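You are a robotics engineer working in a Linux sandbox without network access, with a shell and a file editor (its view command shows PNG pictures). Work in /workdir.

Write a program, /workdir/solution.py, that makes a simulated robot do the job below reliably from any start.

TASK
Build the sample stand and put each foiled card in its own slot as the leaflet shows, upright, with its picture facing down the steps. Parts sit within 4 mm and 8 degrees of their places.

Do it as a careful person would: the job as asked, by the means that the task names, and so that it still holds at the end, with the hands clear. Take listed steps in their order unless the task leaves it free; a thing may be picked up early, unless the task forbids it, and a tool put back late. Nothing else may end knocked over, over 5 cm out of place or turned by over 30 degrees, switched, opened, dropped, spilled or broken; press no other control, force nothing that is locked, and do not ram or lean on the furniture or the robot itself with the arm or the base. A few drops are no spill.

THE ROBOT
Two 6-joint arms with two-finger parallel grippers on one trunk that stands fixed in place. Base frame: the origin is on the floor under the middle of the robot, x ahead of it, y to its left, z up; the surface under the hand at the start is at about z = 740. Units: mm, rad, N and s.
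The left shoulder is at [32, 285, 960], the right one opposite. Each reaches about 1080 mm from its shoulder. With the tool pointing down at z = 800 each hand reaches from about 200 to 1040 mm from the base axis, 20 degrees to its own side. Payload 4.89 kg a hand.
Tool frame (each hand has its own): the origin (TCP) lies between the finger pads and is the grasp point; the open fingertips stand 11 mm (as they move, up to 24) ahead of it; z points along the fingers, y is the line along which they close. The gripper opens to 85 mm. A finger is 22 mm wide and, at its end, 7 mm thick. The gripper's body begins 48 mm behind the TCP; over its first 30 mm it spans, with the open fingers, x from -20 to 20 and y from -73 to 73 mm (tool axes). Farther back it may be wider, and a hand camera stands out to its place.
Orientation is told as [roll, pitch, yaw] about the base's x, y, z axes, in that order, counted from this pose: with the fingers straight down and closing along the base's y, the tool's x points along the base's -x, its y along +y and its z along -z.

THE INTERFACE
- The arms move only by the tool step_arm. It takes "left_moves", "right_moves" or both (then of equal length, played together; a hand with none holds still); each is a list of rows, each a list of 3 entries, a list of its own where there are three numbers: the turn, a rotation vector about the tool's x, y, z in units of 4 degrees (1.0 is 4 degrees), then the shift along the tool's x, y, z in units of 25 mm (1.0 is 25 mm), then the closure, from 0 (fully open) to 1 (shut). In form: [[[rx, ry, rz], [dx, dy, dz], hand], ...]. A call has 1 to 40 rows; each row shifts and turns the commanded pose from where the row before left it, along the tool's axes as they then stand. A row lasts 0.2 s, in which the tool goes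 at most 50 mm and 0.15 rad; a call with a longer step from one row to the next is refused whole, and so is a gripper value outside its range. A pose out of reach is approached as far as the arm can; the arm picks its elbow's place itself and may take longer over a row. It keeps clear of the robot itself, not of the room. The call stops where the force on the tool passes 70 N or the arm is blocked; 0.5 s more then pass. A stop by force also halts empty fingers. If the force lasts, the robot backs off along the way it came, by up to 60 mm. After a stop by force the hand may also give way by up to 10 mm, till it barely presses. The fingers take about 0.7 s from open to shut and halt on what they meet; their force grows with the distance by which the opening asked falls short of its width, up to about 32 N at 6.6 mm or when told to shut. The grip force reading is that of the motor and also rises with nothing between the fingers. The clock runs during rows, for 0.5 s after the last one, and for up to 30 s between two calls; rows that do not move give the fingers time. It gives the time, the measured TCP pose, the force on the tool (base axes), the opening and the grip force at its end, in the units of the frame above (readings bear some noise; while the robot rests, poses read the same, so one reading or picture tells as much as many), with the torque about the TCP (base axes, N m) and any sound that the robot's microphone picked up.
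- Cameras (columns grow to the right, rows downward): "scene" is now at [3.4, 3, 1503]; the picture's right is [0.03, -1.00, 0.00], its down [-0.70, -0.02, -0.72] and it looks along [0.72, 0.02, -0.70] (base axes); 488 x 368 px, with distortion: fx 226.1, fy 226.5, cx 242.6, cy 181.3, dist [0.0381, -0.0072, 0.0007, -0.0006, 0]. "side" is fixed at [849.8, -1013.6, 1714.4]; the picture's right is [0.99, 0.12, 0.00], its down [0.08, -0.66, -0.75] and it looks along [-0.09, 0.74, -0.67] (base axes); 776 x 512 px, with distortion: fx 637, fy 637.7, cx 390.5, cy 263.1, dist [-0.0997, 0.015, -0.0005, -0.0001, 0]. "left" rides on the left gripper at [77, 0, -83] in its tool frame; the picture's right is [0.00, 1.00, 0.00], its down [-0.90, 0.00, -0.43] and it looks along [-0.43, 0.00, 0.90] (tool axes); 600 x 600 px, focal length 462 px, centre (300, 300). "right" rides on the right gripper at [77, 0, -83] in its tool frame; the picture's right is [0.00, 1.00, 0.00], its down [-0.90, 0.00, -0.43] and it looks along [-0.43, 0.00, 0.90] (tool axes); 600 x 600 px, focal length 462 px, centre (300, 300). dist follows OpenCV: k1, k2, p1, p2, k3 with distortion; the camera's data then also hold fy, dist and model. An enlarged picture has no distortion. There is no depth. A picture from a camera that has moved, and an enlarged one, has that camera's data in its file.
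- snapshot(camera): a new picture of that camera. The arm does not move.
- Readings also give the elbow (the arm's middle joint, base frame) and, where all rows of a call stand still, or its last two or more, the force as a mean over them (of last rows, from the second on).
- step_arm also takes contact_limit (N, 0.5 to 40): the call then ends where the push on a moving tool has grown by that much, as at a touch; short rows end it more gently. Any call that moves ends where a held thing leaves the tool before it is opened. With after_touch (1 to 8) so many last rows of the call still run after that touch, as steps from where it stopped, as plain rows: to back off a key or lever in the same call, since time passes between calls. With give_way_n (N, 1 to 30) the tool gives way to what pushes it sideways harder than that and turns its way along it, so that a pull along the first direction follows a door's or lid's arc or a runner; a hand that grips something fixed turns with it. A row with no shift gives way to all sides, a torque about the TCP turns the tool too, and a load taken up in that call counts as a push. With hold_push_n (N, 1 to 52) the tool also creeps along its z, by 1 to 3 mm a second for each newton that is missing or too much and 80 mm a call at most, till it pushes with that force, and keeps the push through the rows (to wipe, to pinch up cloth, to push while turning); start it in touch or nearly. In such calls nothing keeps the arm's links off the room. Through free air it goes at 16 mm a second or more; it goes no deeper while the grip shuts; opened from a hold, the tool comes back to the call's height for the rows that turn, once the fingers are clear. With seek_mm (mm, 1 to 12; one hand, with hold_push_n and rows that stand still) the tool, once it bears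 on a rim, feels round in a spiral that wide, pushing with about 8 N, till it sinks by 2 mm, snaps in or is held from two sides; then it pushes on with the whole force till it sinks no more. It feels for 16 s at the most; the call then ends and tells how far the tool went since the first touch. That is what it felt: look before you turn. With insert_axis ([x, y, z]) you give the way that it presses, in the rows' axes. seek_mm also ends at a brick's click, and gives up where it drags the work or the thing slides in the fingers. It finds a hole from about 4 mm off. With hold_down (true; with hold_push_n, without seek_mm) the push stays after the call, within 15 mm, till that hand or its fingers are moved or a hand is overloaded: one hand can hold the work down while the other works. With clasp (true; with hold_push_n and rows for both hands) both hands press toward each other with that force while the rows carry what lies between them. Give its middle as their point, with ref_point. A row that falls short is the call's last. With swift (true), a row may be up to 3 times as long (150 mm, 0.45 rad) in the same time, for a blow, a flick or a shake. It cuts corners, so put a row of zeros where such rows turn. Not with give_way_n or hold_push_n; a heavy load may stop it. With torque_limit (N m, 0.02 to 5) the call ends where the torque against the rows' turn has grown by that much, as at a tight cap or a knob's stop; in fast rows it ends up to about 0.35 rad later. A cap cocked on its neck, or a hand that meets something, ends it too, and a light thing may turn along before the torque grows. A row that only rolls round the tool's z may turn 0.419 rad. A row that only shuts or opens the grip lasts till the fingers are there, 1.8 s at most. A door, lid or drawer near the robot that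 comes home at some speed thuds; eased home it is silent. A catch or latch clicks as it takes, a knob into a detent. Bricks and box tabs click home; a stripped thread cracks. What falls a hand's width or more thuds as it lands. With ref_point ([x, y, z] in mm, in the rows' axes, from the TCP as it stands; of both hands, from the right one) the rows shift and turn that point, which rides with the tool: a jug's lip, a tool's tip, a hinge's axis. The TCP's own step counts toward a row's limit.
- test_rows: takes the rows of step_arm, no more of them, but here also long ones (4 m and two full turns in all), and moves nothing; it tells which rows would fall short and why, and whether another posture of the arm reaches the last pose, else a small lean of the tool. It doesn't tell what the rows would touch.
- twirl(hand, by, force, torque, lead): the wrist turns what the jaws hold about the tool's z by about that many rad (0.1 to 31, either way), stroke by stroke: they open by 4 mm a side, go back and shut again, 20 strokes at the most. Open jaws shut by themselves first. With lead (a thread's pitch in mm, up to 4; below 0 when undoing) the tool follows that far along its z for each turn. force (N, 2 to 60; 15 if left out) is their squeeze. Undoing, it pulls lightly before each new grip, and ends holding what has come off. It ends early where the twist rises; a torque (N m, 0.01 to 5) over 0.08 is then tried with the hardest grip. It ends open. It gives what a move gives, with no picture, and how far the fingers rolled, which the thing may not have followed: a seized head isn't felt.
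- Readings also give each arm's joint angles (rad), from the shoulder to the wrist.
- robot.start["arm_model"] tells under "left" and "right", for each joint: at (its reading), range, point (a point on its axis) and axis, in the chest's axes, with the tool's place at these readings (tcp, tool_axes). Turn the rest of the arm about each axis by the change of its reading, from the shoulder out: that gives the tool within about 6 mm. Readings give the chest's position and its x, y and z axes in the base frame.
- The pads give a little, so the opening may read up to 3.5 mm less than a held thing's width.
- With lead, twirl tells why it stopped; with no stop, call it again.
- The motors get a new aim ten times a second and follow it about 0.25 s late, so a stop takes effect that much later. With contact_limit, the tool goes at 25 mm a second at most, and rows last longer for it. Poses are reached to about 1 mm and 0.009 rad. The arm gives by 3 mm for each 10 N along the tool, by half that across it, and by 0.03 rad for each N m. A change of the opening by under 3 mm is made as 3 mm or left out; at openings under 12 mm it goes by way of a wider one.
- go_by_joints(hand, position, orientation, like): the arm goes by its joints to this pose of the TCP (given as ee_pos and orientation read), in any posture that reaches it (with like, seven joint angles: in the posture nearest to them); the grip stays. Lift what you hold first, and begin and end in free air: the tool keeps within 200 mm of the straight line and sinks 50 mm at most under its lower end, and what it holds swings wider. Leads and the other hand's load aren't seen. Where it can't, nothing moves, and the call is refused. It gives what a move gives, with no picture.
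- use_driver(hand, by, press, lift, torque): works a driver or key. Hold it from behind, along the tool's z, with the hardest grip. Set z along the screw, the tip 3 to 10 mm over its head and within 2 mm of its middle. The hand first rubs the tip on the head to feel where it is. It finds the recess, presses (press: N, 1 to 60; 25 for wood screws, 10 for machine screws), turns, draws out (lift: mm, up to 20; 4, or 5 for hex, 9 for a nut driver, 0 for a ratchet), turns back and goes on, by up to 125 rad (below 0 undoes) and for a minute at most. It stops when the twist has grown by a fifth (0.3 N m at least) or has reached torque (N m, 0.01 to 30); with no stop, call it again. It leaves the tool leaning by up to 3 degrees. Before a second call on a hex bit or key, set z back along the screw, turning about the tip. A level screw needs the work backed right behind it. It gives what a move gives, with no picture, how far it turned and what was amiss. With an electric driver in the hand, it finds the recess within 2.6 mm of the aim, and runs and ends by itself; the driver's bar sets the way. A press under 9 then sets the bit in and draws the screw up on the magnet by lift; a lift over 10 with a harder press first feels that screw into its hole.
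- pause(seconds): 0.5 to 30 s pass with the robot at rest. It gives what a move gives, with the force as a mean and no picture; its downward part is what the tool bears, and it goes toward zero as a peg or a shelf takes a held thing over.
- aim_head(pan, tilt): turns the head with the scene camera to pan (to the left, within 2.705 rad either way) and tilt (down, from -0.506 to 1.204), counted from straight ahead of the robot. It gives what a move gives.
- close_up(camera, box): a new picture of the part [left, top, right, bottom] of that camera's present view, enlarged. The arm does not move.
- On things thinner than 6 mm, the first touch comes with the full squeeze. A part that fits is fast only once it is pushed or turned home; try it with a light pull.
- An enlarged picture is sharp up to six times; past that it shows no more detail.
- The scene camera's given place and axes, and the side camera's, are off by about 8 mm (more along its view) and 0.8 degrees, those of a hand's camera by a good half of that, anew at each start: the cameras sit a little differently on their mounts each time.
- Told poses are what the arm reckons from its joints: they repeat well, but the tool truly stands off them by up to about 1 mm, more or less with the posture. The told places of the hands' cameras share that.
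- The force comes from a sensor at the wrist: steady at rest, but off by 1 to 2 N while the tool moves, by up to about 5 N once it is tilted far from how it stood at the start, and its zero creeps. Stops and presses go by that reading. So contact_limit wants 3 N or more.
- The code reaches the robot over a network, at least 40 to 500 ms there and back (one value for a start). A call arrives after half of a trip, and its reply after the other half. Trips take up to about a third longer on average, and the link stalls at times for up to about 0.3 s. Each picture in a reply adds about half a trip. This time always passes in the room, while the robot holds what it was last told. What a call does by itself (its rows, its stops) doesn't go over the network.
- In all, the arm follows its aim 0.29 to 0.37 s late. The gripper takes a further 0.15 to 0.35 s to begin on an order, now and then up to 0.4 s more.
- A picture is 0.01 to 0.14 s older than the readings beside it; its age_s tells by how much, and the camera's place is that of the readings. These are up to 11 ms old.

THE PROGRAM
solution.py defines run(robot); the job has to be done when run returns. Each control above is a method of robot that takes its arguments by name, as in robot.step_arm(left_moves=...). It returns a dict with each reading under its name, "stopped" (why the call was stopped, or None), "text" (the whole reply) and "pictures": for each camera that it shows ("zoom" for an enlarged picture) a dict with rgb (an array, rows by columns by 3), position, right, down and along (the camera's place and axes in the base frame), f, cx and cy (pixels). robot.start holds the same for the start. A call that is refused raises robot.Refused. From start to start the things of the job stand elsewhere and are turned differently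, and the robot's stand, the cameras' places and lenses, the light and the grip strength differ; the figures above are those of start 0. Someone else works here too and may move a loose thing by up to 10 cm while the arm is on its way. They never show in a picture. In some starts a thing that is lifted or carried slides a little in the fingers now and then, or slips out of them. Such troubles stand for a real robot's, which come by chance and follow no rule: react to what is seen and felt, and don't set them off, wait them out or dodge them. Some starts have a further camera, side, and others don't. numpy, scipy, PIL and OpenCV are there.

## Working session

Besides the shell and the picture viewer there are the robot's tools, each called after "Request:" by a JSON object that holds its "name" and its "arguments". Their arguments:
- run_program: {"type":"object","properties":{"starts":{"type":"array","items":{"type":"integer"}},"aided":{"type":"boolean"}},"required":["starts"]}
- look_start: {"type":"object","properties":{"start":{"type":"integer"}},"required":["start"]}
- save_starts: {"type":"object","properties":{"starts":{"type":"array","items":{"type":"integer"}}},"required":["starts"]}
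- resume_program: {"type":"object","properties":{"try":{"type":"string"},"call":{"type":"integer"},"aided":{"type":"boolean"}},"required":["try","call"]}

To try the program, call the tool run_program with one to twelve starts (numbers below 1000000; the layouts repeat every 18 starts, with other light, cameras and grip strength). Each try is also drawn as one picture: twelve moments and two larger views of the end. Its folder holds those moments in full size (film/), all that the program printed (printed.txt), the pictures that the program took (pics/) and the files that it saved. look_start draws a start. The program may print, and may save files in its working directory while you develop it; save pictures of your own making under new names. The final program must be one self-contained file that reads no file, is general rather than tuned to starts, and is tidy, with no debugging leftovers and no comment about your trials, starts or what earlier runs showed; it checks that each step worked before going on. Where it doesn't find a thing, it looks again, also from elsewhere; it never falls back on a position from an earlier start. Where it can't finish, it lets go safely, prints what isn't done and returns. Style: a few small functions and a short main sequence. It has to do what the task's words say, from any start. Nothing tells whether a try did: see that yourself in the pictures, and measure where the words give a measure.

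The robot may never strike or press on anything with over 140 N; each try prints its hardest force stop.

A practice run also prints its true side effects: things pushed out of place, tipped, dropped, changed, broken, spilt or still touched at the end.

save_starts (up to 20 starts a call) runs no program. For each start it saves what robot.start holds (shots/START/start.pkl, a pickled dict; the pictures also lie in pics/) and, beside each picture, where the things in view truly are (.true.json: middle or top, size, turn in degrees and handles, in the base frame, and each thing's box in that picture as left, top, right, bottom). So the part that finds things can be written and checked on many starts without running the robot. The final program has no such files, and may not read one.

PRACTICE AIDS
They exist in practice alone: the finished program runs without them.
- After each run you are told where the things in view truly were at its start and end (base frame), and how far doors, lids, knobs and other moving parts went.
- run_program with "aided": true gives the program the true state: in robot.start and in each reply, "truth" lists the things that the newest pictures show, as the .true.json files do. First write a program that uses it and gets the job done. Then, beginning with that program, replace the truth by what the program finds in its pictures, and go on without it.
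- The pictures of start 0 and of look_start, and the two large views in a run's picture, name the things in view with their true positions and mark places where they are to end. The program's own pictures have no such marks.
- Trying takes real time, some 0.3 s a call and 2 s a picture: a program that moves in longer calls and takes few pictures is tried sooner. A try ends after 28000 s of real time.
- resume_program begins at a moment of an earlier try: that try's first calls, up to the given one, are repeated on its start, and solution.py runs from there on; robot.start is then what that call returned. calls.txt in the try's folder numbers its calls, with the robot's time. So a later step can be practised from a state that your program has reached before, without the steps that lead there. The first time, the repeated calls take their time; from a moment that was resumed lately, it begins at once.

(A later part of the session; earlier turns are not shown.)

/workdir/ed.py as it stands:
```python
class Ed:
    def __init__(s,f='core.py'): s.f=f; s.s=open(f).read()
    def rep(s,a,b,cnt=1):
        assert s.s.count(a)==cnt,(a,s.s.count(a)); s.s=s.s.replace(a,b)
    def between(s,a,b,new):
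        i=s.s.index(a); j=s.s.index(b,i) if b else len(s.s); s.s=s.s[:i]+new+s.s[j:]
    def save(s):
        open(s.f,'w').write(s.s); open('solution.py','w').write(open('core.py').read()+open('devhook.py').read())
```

View /workdir/pics/m.png

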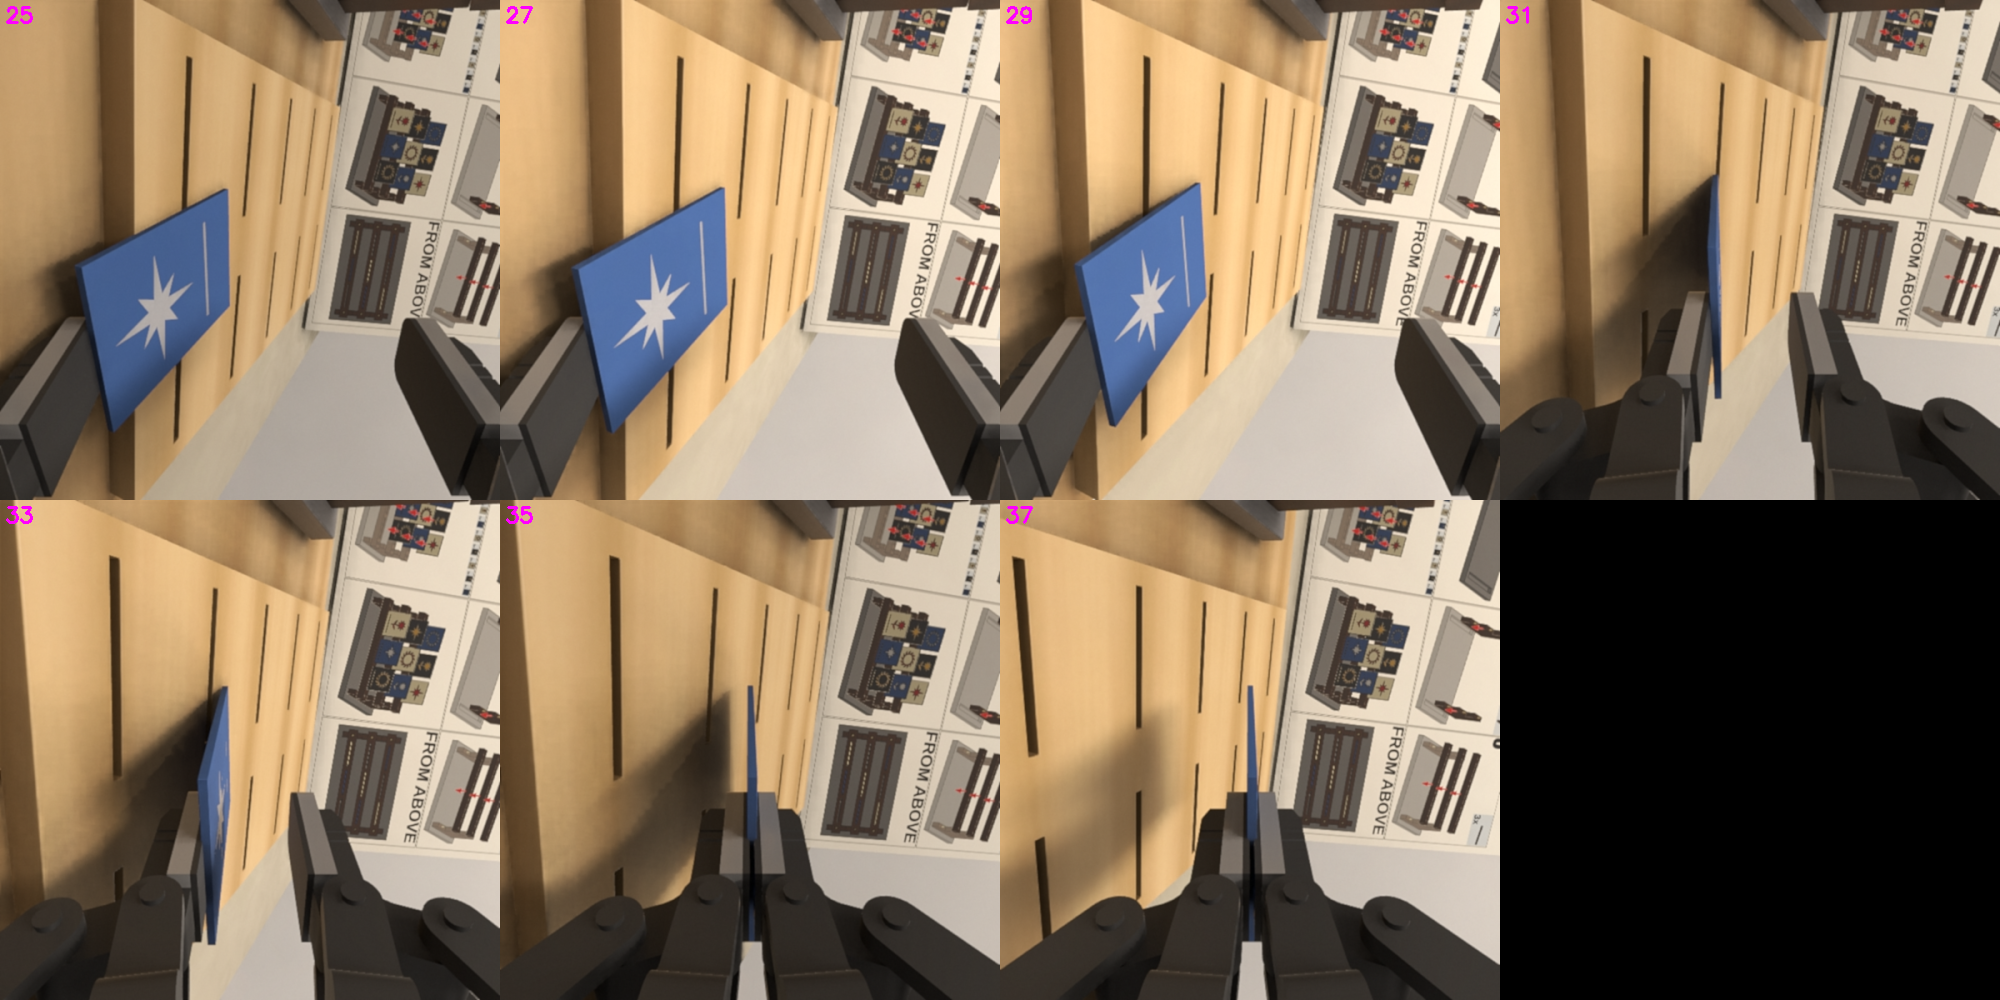

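```bash
cd /workdir && python3 - <<'EOF'
from ed import Ed
e=Ed()
e.rep("(abs(error[:3, 3]) < (3, 5.5, 3)).all()","(abs(error[:3, 3]) < (3.5, 5.5, 3.5)).all()")
e.save()
EOF
cp core.py core_v8.py; grep -n " step_arm" runs/024_start3020/calls.txt | tail -2; (timeout 570 python3 mkstate.py 024_start3020:443 > /tmp/a.txt 2>&1 &) ; timeout 570 python3 mkstate.py 013_start2021:167 015_start2022:266 016_start2018:298; cat /tmp/a.txt
```

```text
441:441 878.6 s step_arm
443:443 882.7 s step_arm
167 t 358.9 built 5 held []
266 t 536.5 built 9 held []
298 t 613.6 built 11 held []
```

```bash
cd /workdir && while pgrep -f mkstate.py > /dev/null; do sleep 5; done; python3 mkstate.py 024_start3020:443 013_start2021:167 015_start2022:266 016_start2018:298 014_start2019:212
```

```text
443 t 882.7 built 13 held []
167 t 358.9 built 5 held []
266 t 536.5 built 9 held []
298 t 613.6 built 11 held []
212 t 416.4 built 8 held []
```

Request:
{"name": "resume_program", "arguments": {"try": "015_start2022", "call": 266}}

```text
start 2022: the program ran to its end; ended at 2241 s after 625 calls; force stops 0; side effects: none; picture: runs/028_start2022/film.png
truly, at the start (base frame, mm): stepped cheek middle [720.0, 255.0, 798.0], turned -90.0 degrees; stepped cheek middle [886.0, 255.0, 798.0], turned -90.0 degrees; card rail middle [803.0, 190.0, 761.0], turned 0.0 degrees; flower sample middle [753.0, -383.0, 789.0], turned -90.0 degrees; star sample middle [853.0, -297.0, 789.0], turned -90.0 degrees; wreath sample middle [703.0, -297.0, 789.0], turned -90.0 degrees; card rail middle [821.0, 139.0, 761.0], turned 177.0 degrees; star sample middle [803.0, -383.0, 789.0], turned -90.0 degrees; wreath sample middle [903.0, -297.0, 789.0], turned -90.0 degrees; flower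 sample middle [703.0, -383.0, 789.0], turned -90.0 degrees; card rail middle [803.0, 80.0, 761.0], turned 0.0 degrees; wreath sample middle [803.0, -297.0, 789.0], turned -90.0 degrees; flower sample middle [753.0, -297.0, 789.0], turned -90.0 degrees; star sample middle [853.0, -383.0, 789.0], turned -90.0 degrees; work board middle [803.0, -75.0, 752.0], turned -90.0 degrees; stand plinth middle [813.0, -95.0, 761.0], turned -90.0 degrees
truly, at the end (base frame, mm): stepped cheek middle [813.0, -200.0, 806.0], turned -90.0 degrees; stepped cheek middle [813.0, 9.0, 806.0], turned -90.0 degrees; card rail middle [769.0, -96.0, 799.0], turned 90.0 degrees; flower sample middle [771.0, -32.0, 833.0], turned -90.0 degrees; star sample middle [770.0, -95.0, 833.0], turned -90.0 degrees; wreath sample middle [770.0, -160.0, 833.0], turned -90.0 degrees; card rail middle [857.0, -96.0, 851.0], turned -90.0 degrees; star sample middle [813.0, -32.0, 859.0], turned -90.0 degrees; wreath sample middle [813.0, -97.0, 859.0], turned -90.0 degrees; flower sample middle [816.0, -160.0, 859.0], turned -90.0 degrees; card rail middle [813.0, -96.0, 825.0], turned 90.0 degrees; wreath sample middle [855.0, -32.0, 885.0], turned -90.0 degrees; flower sample middle [857.0, -96.0, 885.0], turned -90.0 degrees; star sample middle [855.0, -161.0, 885.0], turned -90.0 degrees; folded blue t-shirt middle [824.0, 425.0, 771.0], turned -89.0 degrees; folded blue t-shirt middle [823.0, 416.0, 750.0], turned -91.0 degrees

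   SEATED blue flower card of step 2 True 1.31 mm 2.07 deg [ 814.   -159.18  860.19]
   SEATED black flower card of step 3 True 0.57 mm 0.33 deg [855.92 -95.64 885.97]
   SEATED cream star card of step 3 True 4.73 mm 4.68 deg [ 852.04 -159.6   885.53]
   SEATED blue wreath card of step 3 True 2.91 mm 4.09 deg [853.26 -30.73 884.5 ]
   SEATED cream wreath card of step 2 True 1.18 mm 0.73 deg [811.95 -96.   860.17]
The stand is built and all nine cards are in their slots.



                                                                                                                                                                                                                                                                                                                                                                                                                                                                                                                                                                                                                                                                                                                                                                                                                                                                                                                                                                                                                                                                                                                                                                                                                                                                                                                                                                                                                                                                                                                                                                                                                                                                                                                                                                                                                                                                                                                                                                                                  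                                                                              
cpu 558.2 calls 626
```

Request:
{"name": "resume_program", "arguments": {"try": "013_start2021", "call": 167}}

```text
start 2021: the program ran to its end; ended at 3630 s after 1224 calls; force stops 0; side effects: none; picture: runs/029_start2021/film.png
truly, at the start (base frame, mm): stepped cheek middle [720.0, 305.0, 798.0], turned -90.0 degrees; stepped cheek middle [886.0, 305.0, 798.0], turned -90.0 degrees; card rail middle [908.0, 264.0, 761.0], turned 174.0 degrees; flower sample middle [753.0, -333.0, 789.0], turned -90.0 degrees; star sample middle [853.0, -247.0, 789.0], turned -90.0 degrees; wreath sample middle [703.0, -247.0, 789.0], turned -90.0 degrees; card rail middle [803.0, 185.0, 761.0], turned 0.0 degrees; star sample middle [803.0, -333.0, 789.0], turned -90.0 degrees; wreath sample middle [903.0, -247.0, 789.0], turned -90.0 degrees; flower sample middle [703.0, -333.0, 789.0], turned -90.0 degrees; card rail middle [803.0, 130.0, 761.0], turned 0.0 degrees; wreath sample middle [803.0, -247.0, 789.0], turned -90.0 degrees; flower sample middle [753.0, -247.0, 789.0], turned -90.0 degrees; star sample middle [853.0, -333.0, 789.0], turned -90.0 degrees; stand plinth middle [813.0, -45.0, 761.0], turned -90.0 degrees; work board middle [803.0, -25.0, 752.0], turned -90.0 degrees
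truly, at the end (base frame, mm): stepped cheek middle [813.0, -150.0, 806.0], turned -90.0 degrees; stepped cheek middle [813.0, 60.0, 806.0], turned -90.0 degrees; card rail middle [857.0, -45.0, 851.0], turned 90.0 degrees; flower sample middle [767.0, 18.0, 833.0], turned -90.0 degrees; star sample middle [718.0, -92.0, 765.0], turned -90.0 degrees; wreath sample middle [768.0, -110.0, 833.0], turned -90.0 degrees; card rail middle [770.0, -45.0, 799.0], turned 90.0 degrees; star sample middle [813.0, 19.0, 859.0], turned -90.0 degrees; wreath sample middle [813.0, -45.0, 859.0], turned -90.0 degrees; flower sample middle [811.0, -109.0, 859.0], turned -90.0 degrees; card rail middle [813.0, -45.0, 825.0], turned 90.0 degrees; wreath sample middle [858.0, 19.0, 885.0], turned -90.0 degrees; flower sample middle [857.0, -45.0, 885.0], turned -90.0 degrees; star sample middle [859.0, -109.0, 885.0], turned -90.0 degrees; folded blue t-shirt middle [824.0, 475.0, 771.0], turned -89.0 degrees; folded blue t-shirt middle [823.0, 466.0, 750.0], turned -91.0 degrees
-2.84 0.97 1.44 -1.27 1.32
   #1224 search(10 views) card 0.89 d=-0.00 -0.00 -0.00 -0.00 -0.01 0.00
   #1224 search(10 views) card 0.77 d=-0.39 2.80 1.52 -1.94 1.24 0.12
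   #1224 search(10 views) card 0.89 d=-0.01 0.01 0.00 -0.02 -0.01 -0.05
AGAIN card ('blue', 'star') [717.52 -91.94 765.94] normal [ 0.34 -0.01 -0.94] up [-0.94  0.   -0.34]
AGAIN lacking [] built 13
Setback: the blue star card of step 1 is not in sight or out of reach.
Not done: blue star card of step 1



                                                                                                                                                                                                                                                                                                                                                                                                                                                                                                                                                                                                                                                                                                                                                                                                                                                                                                                                                                                                                                                                                                                                                                                                                                                                                                                                                                                                                                                                                                                                                                                                                                                                                                                                                                                                                                                                                                                                                                                                                                                                                
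cpu 819.9 calls 1225
```

Request:
{"name": "resume_program", "arguments": {"try": "024_start3020", "call": 443}}

```text
start 3020: the program ran to its end; ended at 913 s after 14 calls; force stops 0; side effects: none; picture: runs/030_start3020/film.png
truly, at the start (base frame, mm): stepped cheek middle [770.0, 305.0, 798.0], turned -90.0 degrees; stepped cheek middle [936.0, 305.0, 798.0], turned -90.0 degrees; card rail middle [853.0, 240.0, 761.0], turned 0.0 degrees; flower sample middle [803.0, -333.0, 789.0], turned -90.0 degrees; star sample middle [903.0, -247.0, 789.0], turned -90.0 degrees; wreath sample middle [753.0, -247.0, 789.0], turned -90.0 degrees; card rail middle [1007.0, -91.0, 761.0], turned 106.0 degrees; star sample middle [853.0, -333.0, 789.0], turned -90.0 degrees; wreath sample middle [953.0, -247.0, 789.0], turned -90.0 degrees; flower sample middle [753.0, -333.0, 789.0], turned -90.0 degrees; card rail middle [748.0, 81.0, 761.0], turned 93.0 degrees; wreath sample middle [853.0, -247.0, 789.0], turned -90.0 degrees; flower sample middle [803.0, -247.0, 789.0], turned -90.0 degrees; star sample middle [903.0, -333.0, 789.0], turned -90.0 degrees; stand plinth middle [863.0, -45.0, 761.0], turned -90.0 degrees; work board middle [853.0, -25.0, 752.0], turned -90.0 degrees
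truly, at the end (base frame, mm): stepped cheek middle [863.0, -150.0, 806.0], turned -90.0 degrees; stepped cheek middle [863.0, 60.0, 806.0], turned -90.0 degrees; card rail middle [863.0, -45.0, 825.0], turned -90.0 degrees; flower sample middle [818.0, 18.0, 833.0], turned -90.0 degrees; star sample middle [819.0, -46.0, 833.0], turned -90.0 degrees; wreath sample middle [819.0, -110.0, 833.0], turned -90.0 degrees; card rail middle [906.0, -46.0, 851.0], turned 90.0 degrees; star sample middle [863.0, 18.0, 859.0], turned -89.0 degrees; wreath sample middle [863.0, -45.0, 859.0], turned -90.0 degrees; flower sample middle [861.0, -109.0, 859.0], turned -90.0 degrees; card rail middle [819.0, -46.0, 799.0], turned -90.0 degrees; wreath sample middle [908.0, 18.0, 885.0], turned -90.0 degrees; flower sample middle [908.0, -46.0, 885.0], turned -90.0 degrees; star sample middle [906.0, -262.0, 791.0], turned -141.0 degrees
 outside)
Setback: the left hand was stopped: stopped in row 3 (left hand): the arm was blocked (forearm on something outside); the commanded pose is now the measured one.
   #14 STOP stopped in row 4 (left hand): the arm was blocked (forearm on something outside)
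The hands are not clear: the left hand was stopped: stopped in row 4 (left hand): the arm was blocked (forearm on something outside); the commanded pose is now the measured one.
Not done: cream star card of step 3



                                                                                                                                                                                                                                                                                                                                                                                                                                                                                                                                                                                                                                                                                                                                                                                                                                                                                                                                                                                                                                                                                                                                                                                                                                                                                                                                                                                                                                                                                                                                                                                                                                                                                                                                                                                                                                                                                                                                                                                                                                                                                
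cpu 1.1 calls 15
```

```bash
cd /workdir; cut -c1-250 runs/030_start3020/printed.txt | head -40; echo; grep -v "SEATED\|fit(\|search(\|feel\|grip \|touch$" runs/028_start2022/printed.txt | cut -c1-170 | grep -v "AGAIN card.*up \[.* 1\. *\]" | head -70
```

```text
RESUMED 443 882.7 882.7
   #4 fit(2 views) plinth 0.88 d=0.26 0.55 -0.14 0.05 -0.03 0.04 | 0.88 0.96 0.95 0.97 0.95 0.95 0.99 0.99 0.97 0.98 0.99 0.91 0.92 0.98
   SEATED cream flower card of step 1 True 1.21 mm 0.84 deg [816.38  18.04 834.53]
   SEATED blue star card of step 1 True 0.69 mm 0.75 deg [816.96 -45.68 834.09]
   SEATED black wreath card of step 1 True 0.58 mm 0.84 deg [ 817.27 -110.05  833.83]
   SEATED black star card of step 2 True 0.92 mm 2.39 deg [861.15  18.29 859.  ]
   SEATED cream wreath card of step 2 True 2.03 mm 1.69 deg [861.73 -44.89 860.84]
   SEATED blue flower card of step 2 True 2.63 mm 0.63 deg [ 861.16 -108.99  861.28]
   SEATED blue wreath card of step 3 True 3.25 mm 1.76 deg [908.4   18.16 885.34]
   SEATED black flower card of step 3 True 1.95 mm 0.67 deg [907.24 -45.86 885.82]
   #10 STOP stopped in row 16 (left hand): the arm was blocked (forearm on something outside)
Setback: the left hand was stopped: stopped in row 16 (left hand): the arm was blocked (forearm on something outside); the commanded pose is now the measured one.
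   #11 STOP stopped in row 3 (left hand): the arm was blocked
Setback: the left hand was stopped: stopped in row 3 (left hand): the arm was blocked; the commanded pose is now the measured one.
   #12 STOP stopped in row 7 (left hand): the arm was blocked (forearm on something outside)
Setback: the left hand was stopped: stopped in row 7 (left hand): the arm was blocked (forearm on something outside); the commanded pose is now the measured one.
   #13 STOP stopped in row 3 (left hand): the arm was blocked (forearm on something outside)
Setback: the left hand was stopped: stopped in row 3 (left hand): the arm was blocked (forearm on something outside); the commanded pose is now the measured one.
   #14 STOP stopped in row 4 (left hand): the arm was blocked (forearm on something outside)
The hands are not clear: the left hand was stopped: stopped in row 4 (left hand): the arm was blocked (forearm on something outside); the commanded pose is now the measured one.
Not done: cream star card of step 3



                                                                                                                                                                                                                                                          
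cpu 1.1 calls 15

RESUMED 266 536.5 536.5
AGAIN card ('blue', 'flower') [ 775.16 -300.11  834.75] normal [-0.2  -0.01  0.98] up [0.98 0.04 0.2 ]
AGAIN lacking [('cream', 'wreath'), ('blue', 'wreath')] built 9
PLAN card ('cream', 'star') [ 853.44 -383.18  751.77] right tool z [ 0. -0. -1.] x [ 0. -1.  0.] tips [ 0.  0. 19.] dir [ 0.  0. -1.] spare 122
SLID True [ 775.16 -300.11  834.75] [78.33  0.01 92.57] -> [ 689.09 -339.84  834.75] [ 78.31   0.03 -90.01] up [-0.98  0.    0.2 ]
AGAIN card ('blue', 'flower') [ 736.77 -308.61  802.03] normal [-0.81  0.01  0.58] up [ 0.54 -0.36  0.76]
AGAIN card ('cream', 'wreath') [ 821.34 -283.62  794.39] normal [-0.79 -0.   -0.61] up [-0.61 -0.    0.79]
AGAIN lacking [] built 10
SLID True [ 736.77 -308.61  802.03] [ 37.4  -16.65  77.07] -> [ 689.08 -339.83  802.03] [ 37.42 -16.63  20.53] up [ 0.   -0.65  0.76]
AGAIN card ('cream', 'wreath') [ 821.4  -283.95  794.77] normal [-0.79 -0.   -0.61] up [-0.61 -0.    0.79]
AGAIN card ('blue', 'flower') [ 729.02 -302.83  794.08] normal [-0.69 -0.1   0.72] up [ 0.72 -0.13  0.68]
AGAIN lacking [] built 10
SLID False [ 798.88 -297.02  789.18] [-4.24  0.18 90.26] -> [ 798.88 -297.02  789.18] [-4.24  0.18 90.26] up [-0.07  0.    1.  ]
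SLID True [ 821.4  -283.95  794.77] [-37.67  -0.11  90.1 ] -> [ 689.07 -374.83  794.77] [-37.64  -0.13  89.84] up [-0.61 -0.    0.79]
AGAIN card ('cream', 'wreath') [ 821.28 -285.83  794.46] normal [-0.79 -0.01 -0.61] up [-0.61 -0.    0.79]
AGAIN lacking [] built 10
PLAN card ('blue', 'flower') [ 702.54 -297.44  752.5 ] right tool z [ 0.09 -0.   -1.  ] x [ 0.01 -1.    0.  ] tips [ 0.  0. 63.] dir [ 0.  0. -1.] spare 285
PLAN card ('black', 'flower') [ 751.58 -296.98  752.38] right tool z [-0.01  0.13 -0.99] x [ 0.01 -0.99 -0.13] tips [ 0.  0. 39.] dir [ 0.13  0.   -0.99] spare 211
SLID False [ 799.05 -296.95  789.17] [-4.78  0.24 90.05] -> [ 799.05 -296.95  789.17] [-4.78  0.24 90.05] up [-0.08  0.    1.  ]
SLID True [ 821.28 -285.83  794.46] [-37.85   0.17  90.32] -> [ 689.07 -374.83  794.46] [-37.83   0.16  90.21] up [-0.61 -0.    0.79]
AGAIN card ('cream', 'wreath') [ 821.28 -287.86  794.25] normal [-0.79 -0.   -0.62] up [-0.62 -0.    0.79]
AGAIN lacking [] built 11
PLAN card ('cream', 'star') [ 853.97 -159.55  848.94] right tool z [ 0.08 -0.   -1.  ] x [ 0. -1.  0.] tips [ 0.  0. 19.] dir [ 0.  0. -1.] spare 82
Setback: the card is not where it was.
AGAIN card ('cream', 'wreath') [ 821.22 -288.83  794.41] normal [-0.79 -0.01 -0.62] up [-0.62  0.    0.79]
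AGAIN lacking [] built 11
SLID False [ 798.98 -297.02  789.82] [-5.17 -0.03 90.01] -> [ 798.98 -297.02  789.82] [-5.17 -0.03 90.01] up [-0.09 -0.    1.  ]
SLID True [ 821.22 -288.83  794.41] [-38.24   0.31  90.29] -> [ 689.07 -374.83  794.41] [-38.22   0.3   90.39] up [-0.62 -0.    0.79]
AGAIN card ('cream', 'wreath') [ 822.38 -292.28  793.55] normal [-0.76 -0.   -0.65] up [-0.65 -0.    0.76]
AGAIN lacking [] built 12
SLID False [ 799.01 -296.96  789.69] [-5.15  0.06 90.1 ] -> [ 799.01 -296.96  789.69] [-5.15  0.06 90.1 ] up [-0.09  0.    1.  ]
SLID True [ 822.38 -292.28  793.55] [-40.23  -0.05  90.15] -> [ 689.07 -374.83  793.55] [-40.21  -0.07  89.93] up [-0.65 -0.    0.76]
AGAIN card ('cream', 'wreath') [ 824.34 -295.36  791.06] normal [-0.74 -0.01 -0.68] up [-0.68 -0.    0.74]
AGAIN lacking [] built 12
SLID False [ 799.   -296.96  789.52] [-5.41  0.05 90.13] -> [ 799.   -296.96  789.52] [-5.41  0.05 90.13] up [-0.09  0.    1.  ]
SLID True [ 824.34 -295.36  791.06] [-42.53   0.26  90.38] -> [ 689.07 -374.83  791.06] [-42.5    0.24  90.27] up [-0.68 -0.    0.74]
AGAIN card ('cream', 'wreath') [ 840.46 -303.11  766.93] normal [-0.02  0.   -1.  ] up [-1.   -0.    0.02]
AGAIN lacking [] built 12
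PLAN card ('blue', 'wreath') [ 802.44 -297.03  752.16] right tool z [ 0.08  0.26 -0.96] x [ 0.02 -0.97 -0.26] tips [ 0.  0. 21.] dir [ 0.26  0.   -0.97] spare 197
SLID True [ 840.46 -303.11  766.93] [-88.96  -0.04  90.16] -> [ 689.07 -339.82  766.93] [-88.93  -0.05  89.99] up [-1.    0.    0.02]
AGAIN card ('cream', 'wreath') [ 763.82 -323.72  766.81] normal [-0.02  0.01 -1.  ] up [-1.   -0.08  0.02]
AGAIN lacking [] built 13
SLID True [ 763.82 -323.72  766.81] [-88.89  -0.62  94.83] -> [ 689.07 -339.82  766.81] [-88.87  -0.63  89.98] up [-1.    0.    0.02]
AGAIN card ('cream', 'wreath') [ 728.14 -334.15  766.97] normal [-0.02  0.01 -1.  ] up [-1.   -0.07  0.02]
AGAIN lacking [] built 13
SLID True [ 728.14 -334.15  766.97] [-88.89  -0.85  93.77] -> [ 689.07 -339.82  766.97] [-88.87  -0.86  89.97] up [-1.    0.    0.02]
AGAIN card ('cream', 'wreath') [ 710.83 -338.85  766.63] normal [-0.    0.01 -1.  ] up [-1.   -0.02  0.  ]
AGAIN lacking [] built 13
SLID True [ 710.83 -338.85  766.63] [-89.97  -0.66  90.86] -> [ 689.07 -339.82  766.63] [-89.95  -0.67  89.99] up [-1.  0.  0.]
AGAIN card ('cream', 'wreath') [ 703.2  -338.94  766.21] normal [ 0.    0.01 -1.  ] up [-1.   -0.01 -0.  ]
AGAIN lacking [] built 13
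PLAN card ('cream', 'wreath') SCOOP right tool z [ 0.91  0.01 -0.42] x [ 0.01 -1.   -0.01] tips [ 0.  0. 51.] dir [ 0.  0. -1.] spare 444 [ 678.98 -339.49  804.01]
HANDOVER from tips [ 0.  0. 51.] dir [ 0.  0. -1.] to left tips [-0.  0. 28.] dir [-0.87  0.   -0.5 ]
HANDOVER from tips [-2.  0. 47.] dir [-0.  0. -1.] to left tips [-0.  0. 29.] dir [-0.97  0.   -0.26]
HANDOVER from tips [-1.  0. 28.] dir [-0.97  0.   -0.26] to right tips [ 0.  0. 58.] dir [ 0.  0. -1.]
HANDOVER from tips [ 0.  0. 57.] dir [ 0.01  0.   -1.  ] to left tips [-0.  0. 28.] dir [-0.87  0.   -0.5 ]
HANDOVER from tips [-1.  0. 27.] dir [-0.87  0.   -0.5 ] to right tips [ 0.  0. 58.] dir [ 0.  0. -1.]
HANDOVER from tips [ 0. -0. 27.] dir [-0.86  0.   -0.51] to right tips [ 0.  0. 64.] dir [ 0.13  0.   -0.99]
Setback: the card cannot be turned upright.
AGAIN card ('cream', 'wreath') [741.66 163.02 753.93] normal [-0.02  0.   -1.  ] up [-1.    0.    0.02]
AGAIN lacking [] built 13
SLID True [741.66 163.02 753.93] [-89.08  -0.19  89.93] -> [654.15 163.03 753.93] [-89.06  -0.2   89.99] up [-1.    0.    0.02]
AGAIN card ('cream', 'wreath') [693.44 162.91 753.96] normal [-0.02 -0.   -1.  ] up [-1.   -0.01  0.02]
AGAIN lacking [] built 13
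SLID True [693.44 162.91 753.96] [-89.12   0.26  90.49] -> [654.15 162.92 753.96] [-89.09   0.25  89.99] up [-1.    0.    0.02]
AGAIN card ('cream', 'wreath') [671.66 161.86 753.73] normal [-0.   -0.01 -1.  ] up [-1.   -0.01  0.  ]
AGAIN lacking [] built 13
SLID True [671.66 161.86 753.73] [-89.98   0.36  90.29] -> [654.15 161.87 753.73] [-89.96   0.35  89.99] up [-1.  0.  0.]
AGAIN card ('cream', 'wreath') [664.17 161.57 753.59] normal [ 0.01 -0.01 -1.  ] up [-1.   -0.   -0.01]
AGAIN lacking [] built 13
```

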